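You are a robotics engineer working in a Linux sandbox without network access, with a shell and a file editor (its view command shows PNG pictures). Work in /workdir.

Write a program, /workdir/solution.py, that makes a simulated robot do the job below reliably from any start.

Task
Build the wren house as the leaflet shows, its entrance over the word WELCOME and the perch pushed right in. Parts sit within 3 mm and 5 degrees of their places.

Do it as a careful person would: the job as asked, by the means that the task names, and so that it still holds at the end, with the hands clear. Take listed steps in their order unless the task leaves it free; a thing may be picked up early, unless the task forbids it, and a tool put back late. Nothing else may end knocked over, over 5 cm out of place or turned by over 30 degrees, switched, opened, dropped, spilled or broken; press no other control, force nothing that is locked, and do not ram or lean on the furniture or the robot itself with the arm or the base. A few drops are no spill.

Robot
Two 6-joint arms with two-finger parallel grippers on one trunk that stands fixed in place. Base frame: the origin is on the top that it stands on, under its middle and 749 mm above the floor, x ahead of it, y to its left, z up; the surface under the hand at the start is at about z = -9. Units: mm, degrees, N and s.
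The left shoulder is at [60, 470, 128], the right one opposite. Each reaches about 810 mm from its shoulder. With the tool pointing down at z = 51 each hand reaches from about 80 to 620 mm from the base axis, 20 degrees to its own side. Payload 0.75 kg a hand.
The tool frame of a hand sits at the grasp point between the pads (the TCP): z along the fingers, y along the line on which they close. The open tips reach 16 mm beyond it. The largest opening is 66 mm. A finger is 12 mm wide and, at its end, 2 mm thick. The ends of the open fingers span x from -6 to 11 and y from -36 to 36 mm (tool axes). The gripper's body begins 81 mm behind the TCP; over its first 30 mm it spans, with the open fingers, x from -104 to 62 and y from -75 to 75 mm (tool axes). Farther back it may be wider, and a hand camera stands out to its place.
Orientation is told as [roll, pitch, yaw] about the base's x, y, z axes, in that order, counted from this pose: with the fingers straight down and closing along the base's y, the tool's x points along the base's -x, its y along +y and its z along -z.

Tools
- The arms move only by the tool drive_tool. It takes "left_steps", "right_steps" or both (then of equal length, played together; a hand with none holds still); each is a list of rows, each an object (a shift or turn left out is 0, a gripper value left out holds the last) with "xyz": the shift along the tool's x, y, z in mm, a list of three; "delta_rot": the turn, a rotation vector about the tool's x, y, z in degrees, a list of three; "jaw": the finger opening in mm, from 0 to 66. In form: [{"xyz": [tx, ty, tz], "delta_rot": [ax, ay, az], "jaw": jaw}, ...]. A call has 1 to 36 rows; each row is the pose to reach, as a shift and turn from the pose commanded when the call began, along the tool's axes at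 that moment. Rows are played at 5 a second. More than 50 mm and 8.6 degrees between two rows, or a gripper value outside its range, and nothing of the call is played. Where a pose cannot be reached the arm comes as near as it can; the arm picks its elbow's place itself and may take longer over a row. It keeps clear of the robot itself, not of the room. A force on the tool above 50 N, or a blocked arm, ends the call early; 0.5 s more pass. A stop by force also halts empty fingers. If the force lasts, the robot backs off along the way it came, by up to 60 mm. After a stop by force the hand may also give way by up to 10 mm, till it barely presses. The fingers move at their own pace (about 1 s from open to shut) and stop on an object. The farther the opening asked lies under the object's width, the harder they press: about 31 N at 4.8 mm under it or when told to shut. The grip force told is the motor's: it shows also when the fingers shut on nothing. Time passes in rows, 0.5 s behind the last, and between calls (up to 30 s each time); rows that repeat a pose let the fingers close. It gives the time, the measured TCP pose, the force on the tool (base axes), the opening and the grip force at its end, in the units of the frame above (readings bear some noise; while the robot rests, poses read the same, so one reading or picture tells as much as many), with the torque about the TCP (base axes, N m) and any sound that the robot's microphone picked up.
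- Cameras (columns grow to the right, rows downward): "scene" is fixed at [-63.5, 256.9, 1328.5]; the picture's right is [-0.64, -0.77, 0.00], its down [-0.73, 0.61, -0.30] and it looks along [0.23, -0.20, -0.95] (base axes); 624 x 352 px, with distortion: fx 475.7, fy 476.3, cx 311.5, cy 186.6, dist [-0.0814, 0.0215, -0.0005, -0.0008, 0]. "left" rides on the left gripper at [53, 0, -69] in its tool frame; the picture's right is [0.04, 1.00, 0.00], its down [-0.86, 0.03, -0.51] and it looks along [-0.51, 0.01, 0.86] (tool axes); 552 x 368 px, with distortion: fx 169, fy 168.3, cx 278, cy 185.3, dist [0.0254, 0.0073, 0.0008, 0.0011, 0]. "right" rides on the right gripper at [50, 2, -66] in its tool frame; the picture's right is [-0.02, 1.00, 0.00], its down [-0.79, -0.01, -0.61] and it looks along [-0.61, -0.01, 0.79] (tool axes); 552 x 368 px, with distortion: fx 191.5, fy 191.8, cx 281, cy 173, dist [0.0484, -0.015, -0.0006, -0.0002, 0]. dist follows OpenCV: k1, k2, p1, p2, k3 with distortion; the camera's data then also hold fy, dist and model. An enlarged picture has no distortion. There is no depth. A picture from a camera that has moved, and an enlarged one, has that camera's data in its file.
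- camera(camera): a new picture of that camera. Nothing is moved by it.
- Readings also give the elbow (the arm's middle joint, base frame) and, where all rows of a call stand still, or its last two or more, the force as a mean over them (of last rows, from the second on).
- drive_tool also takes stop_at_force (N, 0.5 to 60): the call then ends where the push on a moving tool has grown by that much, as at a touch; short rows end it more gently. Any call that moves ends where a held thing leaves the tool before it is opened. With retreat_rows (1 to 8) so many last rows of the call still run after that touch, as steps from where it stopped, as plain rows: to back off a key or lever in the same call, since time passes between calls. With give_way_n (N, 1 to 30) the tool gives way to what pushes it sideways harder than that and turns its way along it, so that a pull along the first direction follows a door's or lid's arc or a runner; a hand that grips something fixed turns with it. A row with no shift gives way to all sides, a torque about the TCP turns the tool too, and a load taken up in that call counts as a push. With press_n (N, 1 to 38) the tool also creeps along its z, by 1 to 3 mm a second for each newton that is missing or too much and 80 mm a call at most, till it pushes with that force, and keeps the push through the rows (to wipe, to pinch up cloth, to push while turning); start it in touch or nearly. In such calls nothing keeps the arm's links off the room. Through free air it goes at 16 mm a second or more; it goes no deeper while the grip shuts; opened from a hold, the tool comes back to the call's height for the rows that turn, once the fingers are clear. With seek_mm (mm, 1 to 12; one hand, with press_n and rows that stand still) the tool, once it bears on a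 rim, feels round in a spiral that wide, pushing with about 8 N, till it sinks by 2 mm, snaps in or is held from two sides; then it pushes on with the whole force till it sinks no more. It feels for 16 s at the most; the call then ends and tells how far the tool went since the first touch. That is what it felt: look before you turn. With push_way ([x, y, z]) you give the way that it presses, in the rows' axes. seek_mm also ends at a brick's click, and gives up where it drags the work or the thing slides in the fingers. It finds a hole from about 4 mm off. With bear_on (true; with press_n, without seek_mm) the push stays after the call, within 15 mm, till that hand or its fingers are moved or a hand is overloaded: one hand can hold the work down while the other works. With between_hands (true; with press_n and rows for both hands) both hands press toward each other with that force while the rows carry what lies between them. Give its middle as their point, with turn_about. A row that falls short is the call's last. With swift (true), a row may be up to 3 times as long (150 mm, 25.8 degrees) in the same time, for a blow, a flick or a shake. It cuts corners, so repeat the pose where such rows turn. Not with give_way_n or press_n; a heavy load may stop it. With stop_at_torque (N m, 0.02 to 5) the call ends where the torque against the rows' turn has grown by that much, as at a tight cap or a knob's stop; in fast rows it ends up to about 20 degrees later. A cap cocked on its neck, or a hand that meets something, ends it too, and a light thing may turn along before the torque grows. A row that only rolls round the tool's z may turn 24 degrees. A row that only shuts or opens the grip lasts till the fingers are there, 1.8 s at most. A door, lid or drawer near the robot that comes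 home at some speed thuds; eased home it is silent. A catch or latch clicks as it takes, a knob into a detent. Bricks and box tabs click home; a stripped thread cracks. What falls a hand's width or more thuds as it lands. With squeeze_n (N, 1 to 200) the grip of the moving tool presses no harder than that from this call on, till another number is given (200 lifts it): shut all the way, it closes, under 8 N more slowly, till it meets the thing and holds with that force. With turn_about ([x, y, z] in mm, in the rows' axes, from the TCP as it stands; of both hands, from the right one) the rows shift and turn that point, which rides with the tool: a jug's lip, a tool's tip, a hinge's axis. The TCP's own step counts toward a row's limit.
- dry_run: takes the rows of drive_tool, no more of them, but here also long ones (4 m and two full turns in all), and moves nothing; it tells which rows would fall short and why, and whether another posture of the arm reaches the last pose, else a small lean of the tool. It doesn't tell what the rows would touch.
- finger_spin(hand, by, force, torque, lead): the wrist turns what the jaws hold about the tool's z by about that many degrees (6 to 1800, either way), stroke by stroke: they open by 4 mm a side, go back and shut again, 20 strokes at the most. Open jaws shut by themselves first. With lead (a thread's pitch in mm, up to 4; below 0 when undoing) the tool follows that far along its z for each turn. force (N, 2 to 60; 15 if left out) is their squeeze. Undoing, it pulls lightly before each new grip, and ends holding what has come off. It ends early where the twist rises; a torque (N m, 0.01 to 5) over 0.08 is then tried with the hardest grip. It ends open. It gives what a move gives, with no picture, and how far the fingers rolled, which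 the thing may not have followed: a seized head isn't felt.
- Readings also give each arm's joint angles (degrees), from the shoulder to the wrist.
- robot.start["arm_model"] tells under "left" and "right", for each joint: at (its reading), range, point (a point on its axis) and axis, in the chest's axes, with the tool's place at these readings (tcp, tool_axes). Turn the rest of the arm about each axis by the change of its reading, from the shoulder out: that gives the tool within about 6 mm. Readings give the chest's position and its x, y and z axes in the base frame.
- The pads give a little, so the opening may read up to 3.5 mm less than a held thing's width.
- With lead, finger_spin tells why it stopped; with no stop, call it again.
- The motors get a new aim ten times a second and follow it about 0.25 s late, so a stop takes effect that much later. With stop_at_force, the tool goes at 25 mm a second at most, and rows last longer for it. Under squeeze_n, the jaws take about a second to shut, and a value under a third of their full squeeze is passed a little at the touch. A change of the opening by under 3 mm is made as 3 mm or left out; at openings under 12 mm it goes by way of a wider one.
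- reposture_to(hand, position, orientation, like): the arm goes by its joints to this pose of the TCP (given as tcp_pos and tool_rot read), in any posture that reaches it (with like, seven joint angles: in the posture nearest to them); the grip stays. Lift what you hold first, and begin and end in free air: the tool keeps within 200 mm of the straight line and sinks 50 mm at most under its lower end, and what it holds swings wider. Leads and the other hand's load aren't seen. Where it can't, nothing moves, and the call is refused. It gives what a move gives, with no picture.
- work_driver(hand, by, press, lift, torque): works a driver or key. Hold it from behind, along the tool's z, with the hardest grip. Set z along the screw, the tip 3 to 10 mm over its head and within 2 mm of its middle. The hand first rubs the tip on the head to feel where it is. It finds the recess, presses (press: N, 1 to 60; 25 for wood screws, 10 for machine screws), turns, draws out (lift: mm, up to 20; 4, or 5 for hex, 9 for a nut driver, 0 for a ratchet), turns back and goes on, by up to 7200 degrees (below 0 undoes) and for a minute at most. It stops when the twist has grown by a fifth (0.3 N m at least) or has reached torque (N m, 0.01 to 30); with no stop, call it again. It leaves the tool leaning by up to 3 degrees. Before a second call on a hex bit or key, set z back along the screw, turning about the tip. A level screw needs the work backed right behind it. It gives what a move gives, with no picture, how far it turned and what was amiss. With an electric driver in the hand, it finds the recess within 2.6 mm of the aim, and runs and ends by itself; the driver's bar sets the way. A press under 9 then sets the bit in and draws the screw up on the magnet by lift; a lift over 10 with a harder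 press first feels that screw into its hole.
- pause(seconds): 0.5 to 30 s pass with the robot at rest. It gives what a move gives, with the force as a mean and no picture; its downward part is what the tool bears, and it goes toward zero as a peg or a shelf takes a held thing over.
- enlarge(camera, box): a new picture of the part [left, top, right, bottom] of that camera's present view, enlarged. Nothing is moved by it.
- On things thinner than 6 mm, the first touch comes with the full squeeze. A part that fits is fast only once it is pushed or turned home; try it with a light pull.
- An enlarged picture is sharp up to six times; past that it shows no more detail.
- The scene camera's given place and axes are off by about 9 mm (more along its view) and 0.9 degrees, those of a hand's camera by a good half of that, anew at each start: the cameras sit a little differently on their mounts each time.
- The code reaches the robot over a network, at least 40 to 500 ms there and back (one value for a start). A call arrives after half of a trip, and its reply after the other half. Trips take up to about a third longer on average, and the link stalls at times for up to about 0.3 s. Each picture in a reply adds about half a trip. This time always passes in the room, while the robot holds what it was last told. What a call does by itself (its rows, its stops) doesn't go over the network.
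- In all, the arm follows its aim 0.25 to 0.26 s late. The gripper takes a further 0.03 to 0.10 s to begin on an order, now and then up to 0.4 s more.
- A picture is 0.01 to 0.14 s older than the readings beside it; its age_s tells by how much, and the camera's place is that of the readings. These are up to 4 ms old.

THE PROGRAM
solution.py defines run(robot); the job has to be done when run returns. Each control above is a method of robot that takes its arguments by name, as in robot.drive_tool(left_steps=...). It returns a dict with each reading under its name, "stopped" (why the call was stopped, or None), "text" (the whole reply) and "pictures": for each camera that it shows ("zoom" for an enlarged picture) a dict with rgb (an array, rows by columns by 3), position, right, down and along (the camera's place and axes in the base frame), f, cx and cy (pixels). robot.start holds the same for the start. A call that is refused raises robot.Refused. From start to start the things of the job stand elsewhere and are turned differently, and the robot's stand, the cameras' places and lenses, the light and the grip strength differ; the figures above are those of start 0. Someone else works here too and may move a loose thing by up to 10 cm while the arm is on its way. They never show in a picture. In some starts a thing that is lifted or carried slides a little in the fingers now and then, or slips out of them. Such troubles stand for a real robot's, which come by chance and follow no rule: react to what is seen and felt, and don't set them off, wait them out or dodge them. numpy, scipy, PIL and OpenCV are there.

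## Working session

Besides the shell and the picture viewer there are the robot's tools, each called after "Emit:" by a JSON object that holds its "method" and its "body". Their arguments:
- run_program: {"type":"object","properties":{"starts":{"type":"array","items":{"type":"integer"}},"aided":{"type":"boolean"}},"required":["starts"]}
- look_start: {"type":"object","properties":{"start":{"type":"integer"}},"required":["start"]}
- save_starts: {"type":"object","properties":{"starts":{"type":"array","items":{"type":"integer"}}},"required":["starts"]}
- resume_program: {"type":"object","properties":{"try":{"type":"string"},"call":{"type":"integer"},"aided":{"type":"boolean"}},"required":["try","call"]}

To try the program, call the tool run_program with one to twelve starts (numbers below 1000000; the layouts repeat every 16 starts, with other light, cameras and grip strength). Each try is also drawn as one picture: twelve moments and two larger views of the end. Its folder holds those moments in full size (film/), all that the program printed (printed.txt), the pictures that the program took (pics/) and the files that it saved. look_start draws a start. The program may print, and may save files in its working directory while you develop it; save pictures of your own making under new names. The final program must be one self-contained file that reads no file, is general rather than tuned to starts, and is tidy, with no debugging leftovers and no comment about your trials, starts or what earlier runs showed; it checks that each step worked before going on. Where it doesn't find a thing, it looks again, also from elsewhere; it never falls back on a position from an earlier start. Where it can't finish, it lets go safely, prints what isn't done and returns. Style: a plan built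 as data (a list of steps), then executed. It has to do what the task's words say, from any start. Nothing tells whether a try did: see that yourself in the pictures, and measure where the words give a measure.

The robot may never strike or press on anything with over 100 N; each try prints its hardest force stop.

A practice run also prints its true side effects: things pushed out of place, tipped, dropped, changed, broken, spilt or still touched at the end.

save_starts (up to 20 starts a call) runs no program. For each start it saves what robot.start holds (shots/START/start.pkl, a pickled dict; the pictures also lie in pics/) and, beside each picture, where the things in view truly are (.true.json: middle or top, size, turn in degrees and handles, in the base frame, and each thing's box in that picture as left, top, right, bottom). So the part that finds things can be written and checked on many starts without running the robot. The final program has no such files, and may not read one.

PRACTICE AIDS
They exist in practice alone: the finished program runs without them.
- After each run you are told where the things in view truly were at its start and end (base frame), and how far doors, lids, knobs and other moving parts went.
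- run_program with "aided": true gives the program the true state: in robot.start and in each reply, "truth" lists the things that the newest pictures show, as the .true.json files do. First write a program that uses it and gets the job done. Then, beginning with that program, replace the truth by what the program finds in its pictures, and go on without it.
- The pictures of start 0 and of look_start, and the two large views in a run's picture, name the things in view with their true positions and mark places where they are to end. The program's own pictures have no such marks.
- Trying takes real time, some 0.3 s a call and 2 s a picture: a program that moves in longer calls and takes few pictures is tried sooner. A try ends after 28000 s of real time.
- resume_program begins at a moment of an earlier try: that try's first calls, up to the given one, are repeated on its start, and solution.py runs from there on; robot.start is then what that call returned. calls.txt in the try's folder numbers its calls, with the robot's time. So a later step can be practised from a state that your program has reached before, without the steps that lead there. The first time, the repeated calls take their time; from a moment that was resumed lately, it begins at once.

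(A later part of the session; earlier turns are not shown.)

```bash
cd /workdir && cat src/f_survey.py src/g_plan.py
```

```text
# ---------------------------------------------------------------- first survey

def plan_grid(step, z):
    """Points all over the work top at one height: rows along x, columns along y."""
    x, y = np.meshgrid(np.arange(60., 680., step), np.arange(-540., 540., step), indexing="ij")
    return np.stack([x, y, np.full_like(x, z)], -1)


def landmarks(picture):
    """Distinct spots of a picture, found as they look from above: places, turns, looks and rays."""
    step, camera = 1.1, picture.camera()
    grid = plan_grid(step, 10.)
    seen = apply(inv(camera), grid)
    uv = picture.project(seen)
    usable = picture.shows(seen, 6) & (picture.sample(picture.fingers(), uv) == 0)
    grey = np.log(picture.smooth + 40) @ np.float32([0.7, 0.5, -0.2])
    above = cv2.normalize(picture.sample(grey, uv), None, 0, 255, cv2.NORM_MINMAX, cv2.CV_8U)
    spots, looks = cv2.SIFT_create(1200, 4, 0.012, 8, 1.4, enable_precise_upscale=True).detectAndCompute(above, usable.astype(np.uint8))
    places = grid[0, 0] + step * np.array([(s.pt[1], s.pt[0], 0) for s in spots]).reshape(-1, 3)
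    return places, np.array([s.angle for s in spots]), looks, unit(apply(inv(camera), places))


def shared_rays(first, second):
    (places1, turns1, looks1, rays1), (places2, turns2, looks2, rays2) = first, second
    if min(len(places1), len(places2)) < 10:
        return rays1[:0], rays2[:0]
    unlike = 1 - unit(np.sqrt(looks1)) @ unit(np.sqrt(looks2)).T
    unlike[(cdist(places1, places2) > 110) | (abs(wrap(turns1[:, None] - turns2)) > 30)] = 0.2
    best, two = unlike.argmin(1), np.partition(unlike, 1, 1)
    sure = (two[:, 0] < 0.6 * two[:, 1]) & (two[:, 0] < 0.07) & (unlike.argmin(0)[best] == np.arange(len(best)))
    return rays1[sure], rays2[best[sure]]


def calibrate(belief, pictures):
    """Corrects joint readings and camera mounts so that the rays to the same spots meet."""
    marks = [landmarks(picture) for picture in pictures]
    pairs = [(i, j, *shared_rays(marks[i], marks[j])) for i, j in combinations(range(len(pictures)), 2)]
    pairs = [pair for pair in pairs if len(pair[2]) >= 5]
    prior = belief.mean.copy()
    for tolerance in np.geomspace(0.1, 0.003, 16):
        cameras = [picture.camera() for picture in pictures]
        motions = [picture.hand.camera_motions(picture.q) for picture in pictures]
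        for picture, motion in zip(pictures, motions):
            motion[:, picture.hand.play] = 0
        H, g, agreed = np.zeros_like(belief.cov), np.zeros_like(prior), 0
        for i, j, rays1, rays2 in pairs:
            d1, d2 = rays1 @ cameras[i][:3, :3].T, rays2 @ cameras[j][:3, :3].T
            m1, m2 = np.cross(cameras[i][:3, 3], d1), np.cross(cameras[j][:3, 3], d2)
            baseline = cameras[j][:3, 3] - cameras[i][:3, 3]
            lever = np.linalg.norm(np.c_[np.cross(baseline, d1), np.cross(baseline, d2)], axis=1) + 5
            miss = (d1 * m2 + d2 * m1).sum(1) / lever
            J = np.c_[np.cross(d1, d2), np.cross(d1, m2) + np.cross(m1, d2)] / lever[:, None] @ (motions[i] - motions[j])
            weight = 1 / (1 + (miss / tolerance) ** 2) ** 2 / 0.004 ** 2 / (1 + len(miss) / 15)
            H, g, agreed = H + (J.T * weight) @ J, g - J.T @ (weight * miss), agreed + (abs(miss) < tolerance).sum()
        belief.step(prior, H, g)
    belief.cov = belief.posterior(H / 3)
    return agreed


def colour_cast(pictures):
    """The shift of hue under which a camera's view of the work top looks most like the known paints."""
    grid, hues = plan_grid(22., 5.)[2:20], []
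    for picture in pictures:
        seen = apply(inv(picture.camera()), grid)
        uv = picture.project(seen)
        usable = picture.shows(seen) & (picture.sample(picture.fingers(), uv) == 0) & (np.linalg.norm(seen, axis=-1) < 420)
        hues.append(hue(picture.sample(picture.smooth, uv))[usable])
    casts = np.array(list(product(np.arange(-0.12, 0.121, 0.02), repeat=2)))
    return max(casts, key=lambda cast: np.log(paint_odds(np.vstack(hues) - cast)[:, (WOOD, TABLE)].sum(1) + 0.05).mean() - 25 * cast @ cast)


class Chart:
    """Level slices through the room that tell how much each spot looks like a paint, from all sides."""

    STEP = 2.5

    def __init__(self, pictures):
        self.pictures, self.slices = pictures, {}
        self.images = [(p.likeness(p.smooth, slice(TABLE + 1)), p.fingers()) for p in pictures]

    def blot(self, solid):
        """Leaves out of the chart what a known thing covers."""
        self.slices = {}
        for picture, (_, covered) in zip(self.pictures, self.images):
            seen = apply(inv(picture.camera()), solid.outward(solid.shape.hull))
            if picture.shows(seen).any():
                cv2.fillConvexPoly(covered, cv2.convexHull(picture.project(seen).astype(np.int32)), 1)

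    def slice(self, z):
        """Paint shares at one height, and the weight of the views behind them."""
        z = 6 * round(z / 6)
        if z not in self.slices:
            grid = plan_grid(self.STEP, z).astype(np.float32)
            shares, total = 0., 0.
            for picture, (image, covered) in zip(self.pictures, self.images):
                seen = cv2.transform(grid, inv(picture.camera())[:3])
                uv, distance = picture.project(seen), np.linalg.norm(seen, axis=-1)
                weight = np.minimum(picture.f[0] / distance, 1) * ((picture.frame[2, 3] - z) / distance) ** 2
                weight = (weight * picture.shows(seen) * (picture.sample(covered, uv) == 0)).astype(np.float32)
                shares, total = shares + picture.sample(image, uv) * weight[..., None], total + weight
            self.slices[z] = shares / (total[..., None] + 0.05), total
        return self.slices[z]

    def contrast(self, paint, z, half, M, side):
        """How much more of a paint there is in a rectangle than round it, for each cell of a turned grid."""
        cells = np.maximum(np.rint(half / self.STEP - 0.8), 1).astype(int)
        beside = np.rint((half * 1.06 + 5) / self.STEP).astype(int)
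        turned = cv2.warpAffine(self.slice(z)[0][..., paint] ** 2, M[::-1][:, (1, 0, 2)], (side, side),
                                flags=cv2.WARP_INVERSE_MAP | cv2.INTER_LINEAR)
        ends, flanks = cv2.blur(turned, (2 * cells[1] + 1, 3)), cv2.blur(turned, (3, 2 * cells[0] + 1))
        around = [np.roll(band, k * beside[axis], axis) for axis, band in enumerate((ends, flanks)) for k in (-1, 1)]
        return cv2.blur(turned, 2 * cells[::-1] + 1) - 0.5 * np.max(around, 0) - 0.1 * sum(around)

    def guesses(self, shape, rest, scale, supports, count):
        """The likeliest poses of a shape that lies turned by rest on one of the heights."""
        points = shape.points[shape.paints == shape.paint] @ rest.T * scale
        foot = np.r_[(points.min(0) + points.max(0))[:2] / 2, points[:, 2].min()]
        points = points - foot
        top, half = points[:, 2].max(), points.max(0)[:2]
        levels = [(z, abs(points[points[:, 2] > z]).max(0)[:2]) for z in ([top - 4] if top < 80 else top * np.r_[0.62, 0.76, 0.88])]
        grid, found = plan_grid(self.STEP, 0), []
        side, (di, dj) = int(np.hypot(*grid.shape[:2])), (half / self.STEP + 2).astype(int)
        for support, angle in product(supports, np.arange(0, 180, 4 if half.max() > 15 else 45)):
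            R = rot(z=angle)
            M = np.c_[R[:2, :2], np.array(grid.shape[:2]) / 2 - R[:2, :2] @ (side / 2, side / 2)]
            score = sum(self.contrast(shape.paint, support + z, section, M, side) for z, section in levels) / len(levels)
            for _ in range(count):
                i, j = np.unravel_index(score.argmax(), score.shape)
                found.append((score[i, j], pose((*(grid[0, 0, :2] + self.STEP * M @ (i, j, 1)), support), R)))
                score[max(i - di, 0):i + di, max(j - dj, 0):j + dj] = 0
        kept = []
        for score, T in sorted(found, key=lambda f: -f[0]):
            if score > 0.1 and len(kept) < count and all((abs(apply(inv(K), T[:3, 3])[:2]) > 0.6 * half + 5).any() for _, K in kept):
                kept.append((score, T))
        return [(score, T @ pose(-foot, rest)) for score, T in kept]


def best_views(pictures, solid, count=6):
    def worth(picture):
        seen = apply(inv(picture.camera()), solid.outward(solid.shape.points[::97]))
        free = picture.shows(seen) & (picture.sample(picture.fingers(), picture.project(seen)) == 0)
        return free.mean() * picture.f[0] / np.linalg.norm(seen, axis=1).mean()

    return sorted(pictures, key=worth)[-count:]


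def backing(world, pictures, part, counts=None):
    """The share of a part's edge points (of those that count) that the pictures bear out."""
    hits = [np.zeros(20)]
    for outline in world.outlines(pictures, [part]):
        outline.search(3)
        hits.append(outline.hits(2.)[counts(outline.points) if counts else slice(None)])
    return np.concatenate(hits).mean()


def tell_apart(world, pictures, part, kinds):
    """Picks among a part's look-alikes, and the ways round that they can lie; tells by what margin."""
    solid, trials = part.solid(), []
    options = [(kind, pose(solid.middle, rot(z=angle)) @ pose(-solid.middle) @ solid.T) for kind in kinds for angle in (0, 180)]
    edges = [cKDTree(apply(T, SHAPES[kind].points * solid.scale)) for kind, T in options]

    def telling(points):
        return np.max([tree.query(part.solid().outward(points))[0] for tree in edges], 0) > 1.2

    for part.kind, T in options:
        part.put(None, T, RESTING / 3)
        trials.append(backing(world, pictures, part, telling))
    part.kind, T = options[np.argmax(trials)]
    part.put(None, T, RESTING / 3, pose(solid.middle))
    return np.diff(sorted(trials))[-1]


def find(world, chart, kind, count, rests, heights):
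    """Up to count poses at which a part of this kind shows and no known part lies."""
    probe, found = world.probe, []
    probe.kind = kind
    others = [part.solid() for part in world.parts]
    for rest in rests:
        for score, T in chart.guesses(probe.shape, rest, world.scale(), world.table + np.array(heights), 2 * count + 4):
            size = world.belief.mean[world.size]
            probe.put(None, T, RESTING, pose(apply(T, probe.shape.middle)))
            if not any(probe.solid().overlaps(other) for other in others):
                views = best_views(chart.pictures, probe.solid())
                world.align(views, probe)
                found.append((0.7 * backing(world, views, probe).mean() + 0.4 * score, probe.solid()))
            world.belief.mean[world.size] = size
    kept = []
    world.log.append((kind, sorted(int(100 * f[0]) for f in found)[::-1][:count + 2]))
    for share, solid in sorted(found, key=lambda f: -f[0]):
        if share > 0.45 and len(kept) < count and not any(solid.overlaps(other) for other in others + kept):
            kept.append(solid)
    return kept


# Kind, its look-alikes, how many there are, how it lies in the rack and how high over the work top that may be.
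STOCK = [("slat", ["slat"], 4, [rot()], (10, 16, 22)),
         ("floor", ["floor"], 1, [rot()], (-6, 0, 6)),
         ("plain gable", ["plain gable", "entrance gable"], 2, [rot()], (1, 8)),
         ("beam", ["beam"], 1, [rot()], (1, 8)),
         ("board", ["board"], 4, [rot()], (1, 8)),
         ("pot", ["pot"], 1, [rot()], (1, 8)),
         ("perch", ["perch"], 1, [rot(x=90), rot(x=-90)], (1, 8))]


def take_stock(world, pictures):
    chart = Chart(pictures)
    for kind, alikes, count, rests, heights in STOCK:
        missing = count - sum(part.kind in alikes for part in world.parts)
        solids = find(world, chart, kind, missing, rests, heights) if missing else []
        if solids and not world.parts:
            world.belief.mean[world.size] = 100 * (np.median([solid.scale for solid in solids]) - 1)
            world.table = np.median([solid.outward(solid.shape.hull)[:, 2].min() for solid in solids]) - np.median(heights)
        for solid in solids:
            part = Part(world, kind)
            part.put(None, solid.T, RESTING)
            world.parts.append(part)
            chart.blot(solid)
    world.see(pictures)
    for _, alikes, *_ in STOCK:
        for part in world.parts:
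            if part.kind in alikes and part.kind in ("floor", "perch", "plain gable", "entrance gable"):
                world.log.append(int(100 * tell_apart(world, best_views(pictures, part.solid(), 8), part, alikes)))
    world.see(pictures)


def find_again(world, pictures, part, rests, heights):
    world.parts.remove(part)
    chart = Chart(pictures)
    for known in world.parts:
        chart.blot(known.solid())
    solids = find(world, chart, part.kind, 1, rests, heights)
    world.parts.append(part)
    if solids:
        part.put(None, solids[0].T, RESTING, pose(solids[0].middle))
        world.see(pictures)
        if part.kind in ("floor", "perch", "plain gable", "entrance gable"):
            tell_apart(world, best_views(pictures, part.solid(), 8), part, [part.kind])
            world.see(pictures)
    return bool(solids)


def free_ground(chart, floor, table):
    """For each cell of the chart, how far it is from anything but the work top and the house's floor."""
    grid = plan_grid(chart.STEP, table + 10)
    free = (chart.slice(table + 10)[0][..., WOOD] < 0.45) & (chart.slice(table + 10)[0][..., TABLE] > 0.25)
    free |= floor.gaps(grid.reshape(-1, 3), 12).reshape(free.shape) < 10
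    free = cv2.morphologyEx(free.astype(np.uint8), cv2.MORPH_CLOSE, np.ones((3, 3)))
    return chart.STEP * (cv2.distanceTransform(free, cv2.DIST_L2, 5) - cv2.distanceTransform(1 - free, cv2.DIST_L2, 5))


def leaflet(chart, floor, table):
    """The leaflet, found by the line behind the house's floor at which white begins."""
    grid = plan_grid(chart.STEP, table)
    white = cv2.blur(np.ascontiguousarray(chart.slice(table)[0][..., WHITE]), (31, 11))
    rise = (np.roll(white, -6, 0) - np.roll(white, 6, 0)) * (grid[..., 0] > floor[0] + 60)
    columns = [abs(grid[0, :, 1] - floor[1] - y).argmin() for y in (-60, 60)]
    a, b = (grid[rise[:, j].argmax(), j] for j in columns)
    angle = np.clip(np.degrees((a[0] - b[0]) / 120), -12, 12)
    return [Solid(LEAFLET, pose((a + b) / 2, rot(z=angle)))] if rise[:, columns].max(0).min() > 0.25 else []


# ---------------------------------------------------------------- getting about

TRUNK = Shape(METAL, [np.vstack([ring(radius, z, 8) for z in (-20, top)]) for radius, top in ((60, 100), (35, 650))]).done()
LEAFLET = Shape(WHITE, [[(x, y, z) for x, z in ((0, 0), (125, 270), (200, 0)) for y in (-230, 230)]]).done()
RACK_HEIGHT = 22.
UP = np.array([0., 0., 1.])


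def least_gap(movers, obstacles, limit):
    gap = limit
    for a, b in product(movers, obstacles):
        if np.linalg.norm(a.middle - b.middle) < a.radius + b.radius + gap:
            gap = min(gap, a.gaps(b.outward(b.shape.skin), limit).min(), b.gaps(a.outward(a.shape.skin), limit).min())
    return gap


class Pilot:
    """Moves one hand about without touching anything, and takes its pictures."""

    MARGIN = 14.

    def __init__(self, world, hand):
        self.world, self.hand, self.arm = world, hand, hand.arm
        self.view = Picture(world.robot.start["pictures"][self.arm.side])

    def load(self):
        return [part for part in self.world.parts if part.bearer is self.hand]

    def obstacles(self, but=(), other_arm=True):
        other = self.world.other(self.hand)
        solids = [part.solid() for part in self.world.parts if part.bearer is not self.hand and part not in but]
        return solids + self.world.fixtures + (other.solids(other.arm.q, other.arm.width) if other_arm else [])

    def clearance(self, q, obstacles):
        tool = self.hand.pose(q)
        movers = self.hand.solids(q, self.arm.width) + [Solid(p.shape, tool @ p.local(), self.world.scale()) for p in self.load()]
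        lowest = min(solid.outward(solid.shape.hull)[:, 2].min() for solid in movers)
        return min(least_gap(movers, obstacles, self.MARGIN), lowest - self.world.table - RACK_HEIGHT)

    def length(self, a, b):
        return np.linalg.norm((a - b) * (9, 9, 7, 5, 5, 2.5))

    def route(self, goal):
        """Joint positions through which the hand gets to the goal with room to spare."""
        start, obstacles, random = self.arm.q, self.obstacles(), np.random.default_rng(0)
        ends = [(q, self.clearance(q, obstacles) - 1) for q in (start, goal)]

        def free(q):
            return self.clearance(q, obstacles) >= min([self.MARGIN] + [gap + 0.12 * self.length(q, end) for end, gap in ends])

        def aside(q, offset):
            return np.clip(self.arm.ik(moved(self.arm.fk(q), offset)), self.arm.LOW + 1, self.arm.HIGH - 1)

        paths = [[start, goal]]
        for up, down in product((15, 35, 60, 90, 130, 180), repeat=2):
            paths.append([start, aside(start, (0, 0, up)), aside(goal, (0, 0, down)), goal])
        for _ in range(300):
            a, b = (aside(q, (0, 0, random.uniform(10, 150))) for q in (start, goal))
            via = aside(a + (b - a) * random.uniform(0, 1, 2).repeat((5, 1)), random.normal((0, 0, 30), 70))
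            paths.append([start, a, via, b, goal])
        for path in sorted(paths, key=lambda p: sum(map(self.length, p, p[1:])) + 40 * len(p)):
            stops = np.vstack([np.linspace(a, b, int(self.length(a, b) / 14) + 2) for a, b in zip(path, path[1:])])
            if all(free(q) for q in random.permutation(stops)):
                return path[1:]
        raise Trouble(f"the {self.arm.side} hand finds no free way")

    def joints(self, T):
        q = self.hand.joints_for(T)
        if self.arm.room(q) < -3:
            raise Trouble(f"a place is out of the {self.arm.side} hand's reach")
        return q

    def headroom(self, T):
        """The lowest place straight over T that has room to spare, or T itself if there is no way up."""
        obstacles, gaps = self.obstacles(), []
        for up in range(0, 181, 10):
            q = self.hand.joints_for(moved(T, UP * up))
            gaps.append(self.clearance(q, obstacles))
            if up and (self.arm.room(q) < 1 or gaps[-1] < min(gaps[0] - 1, 2)):
                break
            if gaps[-1] >= self.MARGIN:
                return moved(T, UP * up)
        return T

    def travel(self, T, stride=40.):
        self.slide(self.headroom(self.hand.pose()), 14)
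        over = self.headroom(T)
        self.arm.glide(self.route(self.joints(over)), stride)
        if not self.arm.aim_known:
            self.arm.renew_aim()
        if over[2, 3] > T[2, 3]:
            self.slide(T)

    def slide(self, T, stride=10.):
        """Goes to T in a straight line."""
        here = self.hand.pose()
        legs = int(np.ceil((sum(apart(here, T)) - 0.3) / 25))
        if legs:
            self.arm.glide([self.joints(nudge(here, delta(here, T) * (k + 1) / legs)) for k in range(legs)], stride)

    def settle(self, T, tolerance, point=None, tries=6):
        """Works against the joints' friction till a point on the tool is within the tolerance of its aim."""
        goal = self.joints(T)
        J = self.arm.jacobian(goal, apply(self.arm.fk(goal), FINGERTIP if point is None else point))
        for _ in range(tries):
            misses = J * (goal - self.arm.q)
            if np.linalg.norm(misses.sum(1)) < tolerance:
                break
            self.arm.coax(goal, np.linalg.norm(misses, axis=0) > 0.35 * tolerance)

    def press(self, T, axes, stir):
        """Goes for T although something may be in the way, then stirs by that many mm across the axes' z."""
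        self.slide(T, 5)
        if stir:
            aim, angles = self.arm.fk(self.arm.aim), np.linspace(0, 4 * np.pi, 17)[1:]
            offsets = np.c_[np.cos(angles), np.sin(angles)] * np.minimum(1, 2 * np.sin(angles / 4))[:, None] @ axes[:, :2].T
            self.arm.play([self.arm.ik(moved(aim, (stir + 1.2) * offset)) for offset in offsets])

    def viewpoint(self, target, direction, distance, roll):
        """The tool pose at which the camera sees the target along a direction, clear of the fingers."""
        sight = self.hand.lens()[:3, :3] @ unit((0, -0.32, 1))
        R = frame_along(direction, roll) @ frame_along(sight, 0).T
        return pose(target - distance * unit(direction) - R @ self.hand.lens()[:3, 3], R)

    def picture(self, points=None, box=None):
        """A new picture, enlarged to a box or to the points of interest if there are any."""
        side, size = self.arm.side, self.view.size
        if points is not None:
            uv = np.clip(self.view.project(apply(inv(self.hand.camera()), points)), 0, size)
            half = size / 2 * np.clip(((np.ptp(uv, axis=0) + 24) / size).max(), 0.2, 0.75)
            centre = np.clip((uv.min(0) + uv.max(0)) / 2, half, size - half)
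            box = np.r_[centre - half, centre + half]
        if box is None:
            data = self.world.robot.camera(camera=side)["pictures"][side]
        else:
            data = self.world.robot.enlarge(camera=side, box=[int(edge) for edge in box])["pictures"]["zoom"]
        picture = Picture(data, self.hand, self.world.other(self.hand))
        self.arm.q = picture.q
        return picture
```

```bash
cd /workdir && cat src/h_job.py
```

```text
# ---------------------------------------------------------------- the plan

# Where a part ends (in the floor's frame), which way along its own z it goes in, the points of it that go in
# first, the gates that they pass (mm before home, sideways offset) and how far short of home it is let go.
Seat = namedtuple("Seat", "kind place sense lips gates short", defaults=(-1, [(0, 0, 0)], [(PEG_HEIGHT, 0)], 0))
Step = namedtuple("Step", "title action seat")


def gable_seat(kind, end):
    return Seat(kind, shift(y=MIDDLE + end * HALF_SPAN) @ turn(z=90 + 90 * end), lips=[(-30, 0, 0), (30, 0, 0)],
                gates=[(FLOOR_PEG_HEIGHT, 0)])


def board_seat(side, height):
    return Seat("board", shift(54 * side, MIDDLE, height) @ turn(z=-90 * side), lips=[(-51, 0, 0), (51, 0, 0)],
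                gates=[(94 - height, 1.), (86.4 - height, -0.3)], short=0 if height else 10)


def slat_seat(side, distance, short):
    return Seat("slat", shift(y=MIDDLE) @ on_slope(side, distance), lips=[(0, -HALF_SPAN, 0), (0, HALF_SPAN, 0)], short=short)


PLAN = [
    Step("find the parts", "survey", None),
    Step("lay the floor within reach of both hands", "lay_floor", None),
    Step("plain gable onto the back pegs", "fit", gable_seat("plain gable", 1)),
    Step("entrance gable onto the pegs over WELCOME", "fit", gable_seat("entrance gable", -1)),
    Step("first lower side board", "fit", board_seat(1, 0)),
    Step("second lower side board", "fit", board_seat(-1, 0)),
    Step("first upper side board", "fit", board_seat(-1, 40)),
    Step("second upper side board", "fit", board_seat(1, 40)),
    Step("ridge beam", "fit", Seat("beam", shift(0, MIDDLE, 107) @ turn(z=90), lips=[(-56.5, 0, 5), (56.5, 0, 5)], gates=[(10.9, 0)])),
    Step("first lower roof slat", "fit", slat_seat(1, LOWER_PEG, 0)),
    Step("second lower roof slat", "fit", slat_seat(-1, LOWER_PEG, 0)),
    Step("first upper roof slat", "fit", slat_seat(-1, UPPER_PEG, 6)),
    Step("second upper roof slat", "fit", slat_seat(1, UPPER_PEG, 6)),
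    Step("chimney pot", "fit", Seat("pot", shift(0, MIDDLE, 137))),
    Step("perch, pushed right in", "fit", Seat("perch", shift(0, MIDDLE - HALF_SPAN - 8, PERCH_HEIGHT) @ turn(x=-90), 1,
                                               [(0, 0, TENON)], [(TENON, 0)])),
]

# How a part is held: spots for the fingertips, the axes across and into it, its thickness there, the tool's
# leans (best first), and the turns about its middle that leave it the same.
Hold = namedtuple("Hold", "spots across down thickness leans twins")
LEANS, HALF_TURNS = (0, 10, -10, 20, -20, 30, -30, 40, -40), [rot(), rot(z=180), rot(x=180), rot(y=180)]
ANY_TURN = [rot(z=angle) for angle in range(0, 360, 30)]
GABLE_HOLD = Hold([(0, 0, 98)], (0, 1, 0), (0, 0, -1), 16, LEANS, [rot()])
HOLDS = {"plain gable": GABLE_HOLD, "entrance gable": GABLE_HOLD,
         "board": Hold([(x, 0, 28) for x in (0, 9, -9, 18, -18)], (0, 1, 0), (0, 0, -1), 10, LEANS, HALF_TURNS),
         "beam": Hold([(0, 0, 16)], (0, 1, 0), (0, 0, -1), 14, LEANS, HALF_TURNS[:2]),
         "slat": Hold([(0, y, 3) for y in (0, 12, -12)], (1, 0, 0), (0, 0, -1), 40, LEANS, HALF_TURNS),
         "pot": Hold([(0, 0, 16)], (0, 1, 0), (0, 0, -1), 23, LEANS, ANY_TURN),
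         "perch": Hold([(0, 1, -26)], (1, 0, 0), (0, 1, 0), 12, (45, -45, 35, -35, 55, -55), ANY_TURN)}
Grasp = namedtuple("Grasp", "cost pilot part twin grip jaw seat_twin")

# Views of the first survey for the left hand: the spot looked at, the slant of the view and the roll about it.
SURVEY = [((300, 250), (0.3, -0.1), 20), ((420, 260), (0, -0.35), 90), ((430, 260), (-0.25, 0), 165),
          ((290, 260), (-0.3, -0.2), 130), ((430, 260), (0.5, 0), -10), ((370, 260), (0, 0.35), -85),
          ((230, 60), (0.1, -0.3), -20), ((380, 0), (0.45, -0.3), 30), ((370, 0), (0, -0.45), 100)]
SURVEY_BOX = (138, 20, 414, 204)

NUDGED = np.array([1., 1., 0.05, 0.02, 0.02, 0.6])          # how a thing on the work top may have moved
GRIPPED = np.array([1.5, 0.7, 1.5, 1.5, 3., 1.5])           # how well a part's place in the fingers is known
SEATED = np.array([0.3, 0.3, 0.3, 0.3, 0.3, 0.3])           # the play of a part in its seat


class Builder:
    """Carries out the steps of the plan."""

    def __init__(self, robot):
        self.world = World(robot)
        self.left, self.right = self.pilots = [Pilot(self.world, hand) for hand in self.world.hands]
        self.floor, self.free_ground, self.fitted = None, None, {}

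    def other(self, pilot):
        return self.right if pilot is self.left else self.left

    def sized(self, T):
        return pose(T[:3, 3] * self.world.scale(), T[:3, :3])

    def twins(self, kind):
        middle = SHAPES[kind].middle * self.world.scale()
        return [pose(middle, R) @ pose(-middle) for R in HOLDS[kind].twins]

    # ---- finding things

    def park(self, pilot):
        pilot.travel(hand_pose((290, 500 * pilot.arm.sign, 230), (0, 0, 0)))

    def tour(self):
        pictures = []
        self.park(self.right)
        for pilot in self.pilots:
            mirror = np.array([1, pilot.arm.sign, 1])
            for spot, slant, roll in SURVEY:
                pilot.travel(pilot.viewpoint(mirror * (*spot, 20), mirror * (*slant, -1), 300, roll * pilot.arm.sign))
                pictures += [pilot.picture(), pilot.picture(box=SURVEY_BOX)]
            self.park(pilot)
        return pictures

    def survey(self, _):
        world, pictures = self.world, self.tour()
        if not world.parts:
            calibrate(world.belief, pictures[::2])
            for hand in world.hands:
                hand.cast = colour_cast([picture for picture in pictures[::2] if picture.hand is hand])
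        take_stock(world, pictures)
        missing = Counter(["floor"] + [step.seat.kind for step in PLAN if step.seat]) - Counter(p.kind for p in world.parts)
        if missing:
            raise Trouble("not found: " + ", ".join(missing))
        self.floor = next(part for part in world.parts if part.kind == "floor")
        world.table = self.floor.pose()[2, 3] - FLOOR_THICKNESS * world.scale()
        chart = Chart(pictures)
        world.fixtures += leaflet(chart, self.floor.pose()[:3, 3], world.table)
        self.free_ground = free_ground(chart, self.floor.solid(), world.table)

    def look(self, pilots, points, loose=()):
        """Takes a picture with each pilot and updates the belief; loose pairs parts with how far they may be off."""
        pictures = [pilot.picture(points) for pilot in pilots]
        for part, sigmas in loose:
            part.loosen(sigmas)
        return defaultdict(float, self.world.see(pictures, [part for part, _ in loose]))

    def station(self, pilot, target, directions, distances, avoid=()):
        """Brings a camera to the first of these views that it can take with room to spare."""
        obstacles = pilot.obstacles() + list(avoid)
        for direction, distance in product(directions, distances):
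            poses = [pilot.viewpoint(target, direction, distance, roll) for roll in range(0, 360, 20)]
            for T in sorted(poses, key=lambda T: pilot.length(pilot.arm.q, pilot.hand.joints_for(T))):
                q = pilot.hand.joints_for(T)
                if pilot.arm.room(q) > 4 and pilot.clearance(q, obstacles) >= pilot.MARGIN:
                    return pilot.travel(T)
        raise Trouble(f"the {pilot.arm.side} hand finds no place to look from")

    def look_round(self, pilot, spot, slants, distance):
        pictures = []
        for slant in slants:
            with suppress(Trouble):
                self.station(pilot, spot, [(*slant, -1)], (distance, distance + 50))
                pictures += [pilot.picture(), pilot.picture(box=SURVEY_BOX)]
        return pictures

    def refind(self, part):
        """Looks for a part that isn't where it was believed: first nearby, then everywhere."""
        world, spot = self.world, np.r_[part.solid().middle[:2], 20]
        pilot = self.left if spot[1] > 0 else self.right
        _, _, _, rests, heights = next(row for row in STOCK if part.kind in row[1])
        pictures = self.look_round(pilot, spot, [(0.35, 0), (0, 0.35), (-0.35, 0), (0, -0.35)], 290)
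        for everywhere in (False, True):
            pictures += self.tour() if everywhere else []
            found = pictures and find_again(world, pictures, part, rests, heights)
            if found:
                return
        raise Trouble(f"the {part.kind} is lost")

    # ---- taking things

    def grips(self, kind):
        hold = HOLDS[kind]
        for (k, spot), lean, flip in product(enumerate(hold.spots), hold.leans, (1, -1)):
            across = flip * np.array(hold.across)
            tips = self.sized(pose(spot, np.c_[np.cross(across, hold.down), across, hold.down]))
            yield 0.1 * abs(abs(lean) - hold.leans[0]) + 0.8 * ((k + 1) // 2), tips @ turn(y=lean) @ pose(-FINGERTIP)

    def awkwardness(self, pilot, tools, jaw, obstacles):
        """A price for joints near their limits and for tight places, at these tool poses."""
        joints = [pilot.hand.joints_for(T) for T in tools]
        room = min(map(pilot.arm.room, joints))
        if room < 0:
            return np.inf
        solids = [pilot.hand.solids(q, jaw) for q in joints]
        fingers = min(least_gap(s[:2], obstacles, 8.) for s in solids)
        body = min(least_gap(s[2:], obstacles, 8.) for s in solids)
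        body = min([body] + [s[2].outward(PALM.hull)[:, 2].min() - self.world.table - RACK_HEIGHT for s in solids])
        return 0.25 * max(16 - room, 0) + 3 * max(2.5 - fingers, 0) + 0.3 * (8 - fingers) + 0.15 * (8 - body) ** 2

    def grasps(self, pilot, parts, seat):
        thickness, goal = HOLDS[seat.kind].thickness * self.world.scale(), self.floor.pose() @ self.sized(seat.place)
        backs = (seat.short + 1, seat.gates[0][0] / 2 + seat.short, seat.gates[0][0] + 25)
        house = pilot.obstacles(other_arm=False)
        around = {part: pilot.obstacles([part], other_arm=False) for part in parts}
        best = np.inf
        for cost, grip in sorted(self.grips(seat.kind), key=lambda g: g[0]):
            if cost > best:
                return
            fitting, seat_twin = min(((self.awkwardness(pilot, [goal @ shift(z=-seat.sense * back) @ twin @ grip for back in backs],
                                                        thickness + 8, house) + 10 * (1 + (goal @ twin @ grip)[2, 2]), twin)
                                      for twin in self.twins(seat.kind) if (goal @ twin @ grip)[2, 2] < 0), key=lambda f: f[0])
            for part, twin, spare in product(parts, self.twins(seat.kind), (20, 12, 7)):
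                tool = part.pose() @ twin @ grip
                if abs(tool[2, 1]) < 0.25 and tool[2, 2] < -0.5 and cost + fitting + 20 / spare < best:
                    taking = self.awkwardness(pilot, [moved(tool, UP * up) for up in (0, 25, 60)], thickness + spare, around[part])
                    total = cost + fitting + taking + 20 / spare
                    best = min(best, total)
                    yield Grasp(total, pilot, part, twin, grip, thickness + spare, seat_twin)

    def choose(self, seat):
        parts = [part for part in self.world.parts if part.kind == seat.kind and part.bearer is None]
        grasps = [grasp for pilot in self.pilots for grasp in self.grasps(pilot, parts, seat) if grasp.cost < 40]
        if not grasps:
            raise Trouble(f"no hand can take the {seat.kind} to its place")
        return min(grasps, key=lambda grasp: grasp.cost)

    def take(self, pilot, part, grip, jaw, thickness):
        """Shuts a hand on a part, having seen at each stage that it is still there."""
        for up in (55, 25, 0):
            if up == 55:
                pilot.travel(moved(part.pose() @ grip, UP * up))
                pilot.arm.grip(max(jaw, 40))
            else:
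                pilot.slide(moved(part.pose() @ grip, UP * up))
            pilot.settle(moved(part.pose() @ grip, UP * up), 0.8 + up / 30)
            if self.look([pilot], part.solid().outward(part.shape.hull), [(part, NUDGED * (4 if up == 55 else 1))])[part] < 0.4:
                pilot.slide(moved(pilot.hand.pose(), UP * (60 - up)))
                self.refind(part)
                raise Trouble(f"the {part.kind} had been moved")
            if up == 55:
                pilot.arm.grip(jaw)
        pilot.settle(part.pose() @ grip, 0.8)
        pilot.arm.relax()
        pilot.arm.grip(0)
        if not -4 < pilot.arm.width - thickness < 2.5:
            pilot.arm.grip(jaw)
            pilot.slide(moved(pilot.hand.pose(), UP * 60))
            self.refind(part)
            raise Trouble(f"the fingers missed the {part.kind}")
        held = inv(pilot.hand.pose()) @ part.pose()
        error = delta(pose(FINGERTIP), held @ grip @ pose(FINGERTIP)) * (1, 0, 1, 0, 1, 0)
        part.put(pilot.hand, nudge(pose(FINGERTIP), error) @ pose(-FINGERTIP) @ inv(grip), GRIPPED, pose(FINGERTIP))
        for neighbour in self.world.parts:
            if neighbour.bearer is None:
                neighbour.loosen(2 * NUDGED)

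    # ---- the floor

    def floor_site(self):
        def cost(T):
            cells = ((apply(T, self.floor.shape.skin * self.world.scale()) - origin)[:, :2] / Chart.STEP).astype(int)
            room = min(self.free_ground[cells[:, 0], cells[:, 1]].min(), 20)
            return 0.15 * abs(T[0, 3] - 245) + 0.1 * abs(T[1, 3]) + 0.2 * abs(heading(T)) - room

        origin, z = plan_grid(Chart.STEP, 0)[0, 0], self.world.table + FLOOR_THICKNESS * self.world.scale()
        return min((pose((x, y, z), rot(z=angle)) for x in range(225, 340, 10) for y in range(-90, 91, 5)
                    for angle in range(-9, 10, 3)), key=cost)

    def peg_grasps(self, site):
        for pilot, (x, y), flip in product(self.pilots, FLOOR_PEGS, (1, -1)):
            across = flip * unit((x, y, 0))
            grip = self.sized(pose((x, y, 1.5), np.c_[np.cross(across, -UP), across, -UP])) @ pose(-FINGERTIP)
            tools = [moved(T @ grip, UP * up) for T in (self.floor.pose(), site) for up in (0, 60)]
            cost = self.awkwardness(pilot, tools, 24, pilot.obstacles([self.floor], other_arm=False)) + 0.2 * np.hypot(x, y)
            cost += pilot.length(pilot.hand.joints_for(tools[0]), pilot.hand.joints_for(tools[2])) / 200
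            yield Grasp(cost, pilot, self.floor, pose(), grip, 24, pose())

    def lay_floor(self, _):
        floor, site = self.floor, self.floor_site()
        grasp = min(self.peg_grasps(site), key=lambda grasp: grasp.cost)
        pilot, watcher = grasp.pilot, self.other(grasp.pilot)
        self.station(watcher, site[:3, 3], [(0, -watcher.arm.sign, -0.8)], (330, 380))
        self.take(pilot, floor, grasp.grip, grasp.jaw, 2 * PEG_RADIUS)
        pilot.slide(moved(pilot.hand.pose(), UP * 40))
        self.look(self.pilots, floor.solid().outward(floor.shape.hull), [(floor, GRIPPED)])
        pilot.travel(moved(site @ inv(floor.local()), UP * 35), 20)
        self.look(self.pilots, floor.solid().outward(floor.shape.hull), [(floor, GRIPPED)])
        pilot.slide(site @ inv(floor.local()), 6)
        pilot.settle(site @ inv(floor.local()), 1.5, tries=2)
        pilot.arm.relax()
        pilot.arm.grip(grasp.jaw)
        floor.put(None, site, RESTING)
        pilot.slide(moved(pilot.hand.pose(), UP * 60))
        shown = self.look(self.pilots, floor.solid().outward(floor.shape.hull), [(floor, NUDGED)])[floor]
        if shown < 0.4:
            self.refind(floor)
        if (np.array(apart(floor.pose(), site)) > (15, 8)).any():
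            raise Trouble("the floor didn't come to lie where it should")

    # ---- fitting parts

    def goal(self, seat, back=0., aside=0.):
        return self.floor.pose() @ self.sized(seat.place @ shift(z=-seat.sense * back)) @ shift(y=aside)

    def lips(self, part, seat):
        """Where the points that go in first are against home, in the seat's axes; z counts backward."""
        points = np.array(seat.lips) * self.world.scale()
        return (apply(inv(self.goal(seat)) @ part.pose(), points) - points) * (1, 1, -seat.sense)

    def watch(self, part, seat, slip=0.3, shove=1.):
        points = np.vstack([part.solid().outward(part.shape.hull),
                            apply(self.goal(seat, seat.gates[0][0]), np.array(seat.lips)[:, None] + box(-25, 25, -25, 25, -20, 20)).reshape(-1, 3)])
        return self.look(self.pilots, points, [(self.floor, NUDGED * shove), (part, GRIPPED * slip)])

    def line_up(self, pilot, part, seat, goal):
        """Trims the wrist till a turn of one big joint alone brings the part to the goal; gives that joint and the aim."""
        arm, lips, way = pilot.arm, np.array(seat.lips) * self.world.scale(), seat.sense * goal[:3, 2]
        middle, span = lips.mean(0), np.linalg.norm(lips[0] - lips.mean(0))

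        def miss(q):
            T = pilot.hand.pose(q) @ part.local()
            return np.r_[apply(goal, middle) - apply(T, middle), span * np.radians(delta(T, goal)[3:] @ way)]

        J = np.transpose([(miss(arm.q) - miss(arm.q + 0.01 * one)) * 100 for one in np.eye(6)])
        driver = np.argmax(abs(unit(J[:3, :3].T) @ way))
        used = np.r_[driver, 3, 4, 5]
        solve = np.linalg.solve(J[:, used].T @ J[:, used] + 0.01 * np.eye(4), J[:, used].T)
        for tries in range(12):
            q = arm.q.copy()
            for _ in range(2):
                q[used] += solve @ miss(q)
            trim = J * (q - arm.q) * (np.arange(6) > 2)
            if np.linalg.norm(trim.sum(1)) < 0.25 + 0.02 * tries:
                break
            arm.coax(q, np.linalg.norm(trim, axis=0) > 0.14)
        return driver, q, J[:3, driver]

    def enter(self, pilot, part, seat, back, aside):
        """Gets the part a little way through a gate, and tells whether it went."""
        def through():
            return self.lips(part, seat)[:, 2].max() < back * self.world.scale() - 2

        arm = pilot.arm
        for _ in range(3):
            if through():
                return True
            before = arm.q
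            driver, q, motion = self.line_up(pilot, part, seat, self.goal(seat, back, aside))
            if pilot.length(before, arm.q) < 5:
                break
            self.watch(part, seat, 0.1)
        rate = motion @ self.goal(seat)[:3, 2] * seat.sense
        q[driver] += min(4., 1.2 * abs(rate) / np.sqrt(motion @ motion - rate ** 2)) / rate
        for _ in range(2):
            if (q - arm.q)[driver] * rate > 1:
                arm.coax(q, np.arange(6) == driver)
        for tries in range(3):
            if tries or abs(rate) < 0.93 * np.linalg.norm(motion):
                pilot.press(self.goal(seat, back - 5 - tries, aside) @ inv(part.local()), self.goal(seat)[:3, :3], 1.5 * tries)
            self.watch(part, seat, shove=2.)
            if through():
                return True
        return False

    def insert(self, pilot, part, seat):
        back, aside = seat.gates[0]
        lip = apply(part.local(), np.mean(seat.lips, 0) * self.world.scale())
        for hover, slip in ((10, 1.), (3.5, 0.3)):
            shown = self.watch(part, seat, slip)
            if shown[part] < 0.35:
                raise Trouble(f"the {part.kind} doesn't show in the hand")
            tool = self.goal(seat, back + hover, aside) @ inv(part.local())
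            pilot.slide(tool, 5)
            pilot.settle(tool, 0.7 + hover / 5, lip)
        self.watch(part, seat, 0.1)
        if not all(self.enter(pilot, part, seat, *gate) for gate in seat.gates):
            return False
        for tries in range(3):
            pilot.press(self.goal(seat, seat.short - 1 - 3 * tries) @ inv(part.local()), self.goal(seat)[:3, :3], tries)
            self.watch(part, seat, 0.5, 2.)
            if self.lips(part, seat)[:, 2].max() < seat.short * 1.3 + 1.5:
                break
        return self.lips(part, seat)[:, 2].max() < seat.gates[-1][0] * self.world.scale() - 2

    def fit(self, seat):
        grasp = self.choose(seat)
        pilot, part, watcher = grasp.pilot, grasp.part, self.other(grasp.pilot)
        thickness, back = HOLDS[seat.kind].thickness * self.world.scale(), seat.gates[0][0]
        tools = [self.goal(seat, b) @ grasp.seat_twin @ grasp.grip for b in (0, back + 25)]
        self.take(pilot, part, grasp.twin @ grasp.grip, grasp.jaw, thickness)
        part.put(pilot.hand, part.local() @ grasp.twin @ inv(grasp.seat_twin), GRIPPED, pose(FINGERTIP))
        pilot.slide(moved(pilot.hand.pose(), UP * 45))
        spot = apply(self.goal(seat, back), np.mean(seat.lips, 0))
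        side = np.sign(seat.place[0, 3] + 0.1)
        slants = (1.8, 2.5, 1.3) if seat.kind == "perch" else (0.25, 0, -0.25)
        directions = [self.floor.pose()[:3, :3] @ (-side * s, -watcher.arm.sign, -0.5) for s in slants]
        if seat.kind == "perch":
            directions = [self.floor.pose()[:3, :3] @ (x, y, z) for z in (-0.8, -1.3, -2) for y in (0.4, 0.2, 0) for x in (1, -1)]
        self.station(watcher, spot, directions, (230, 270, 320), [s for T in tools for s in pilot.hand.solids(pilot.joints(T), 40)])
        pilot.travel(self.goal(seat, back + 22) @ inv(part.local()), 30)
        for _ in range(3):
            if self.insert(pilot, part, seat):
                break
            pilot.slide(self.goal(seat, back + 12) @ inv(part.local()))
        else:
            raise Trouble(f"the {part.kind} won't go in")
        pilot.arm.relax()
        pilot.arm.grip(thickness + 7)
        part.put(self.floor, self.sized(seat.place), SEATED, self.sized(seat.place))
        pilot.slide(moved(pilot.hand.pose(), -seat.sense * self.goal(seat)[:3, 2] * (back + 30)))
        self.watch(part, seat, 0.7, 2.)
        self.fitted[part] = seat
        if abs(self.lips(part, seat)).max() > 2:
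            print("not home", self.lips(part, seat))


def run(robot):
    builder = Builder(robot)
```

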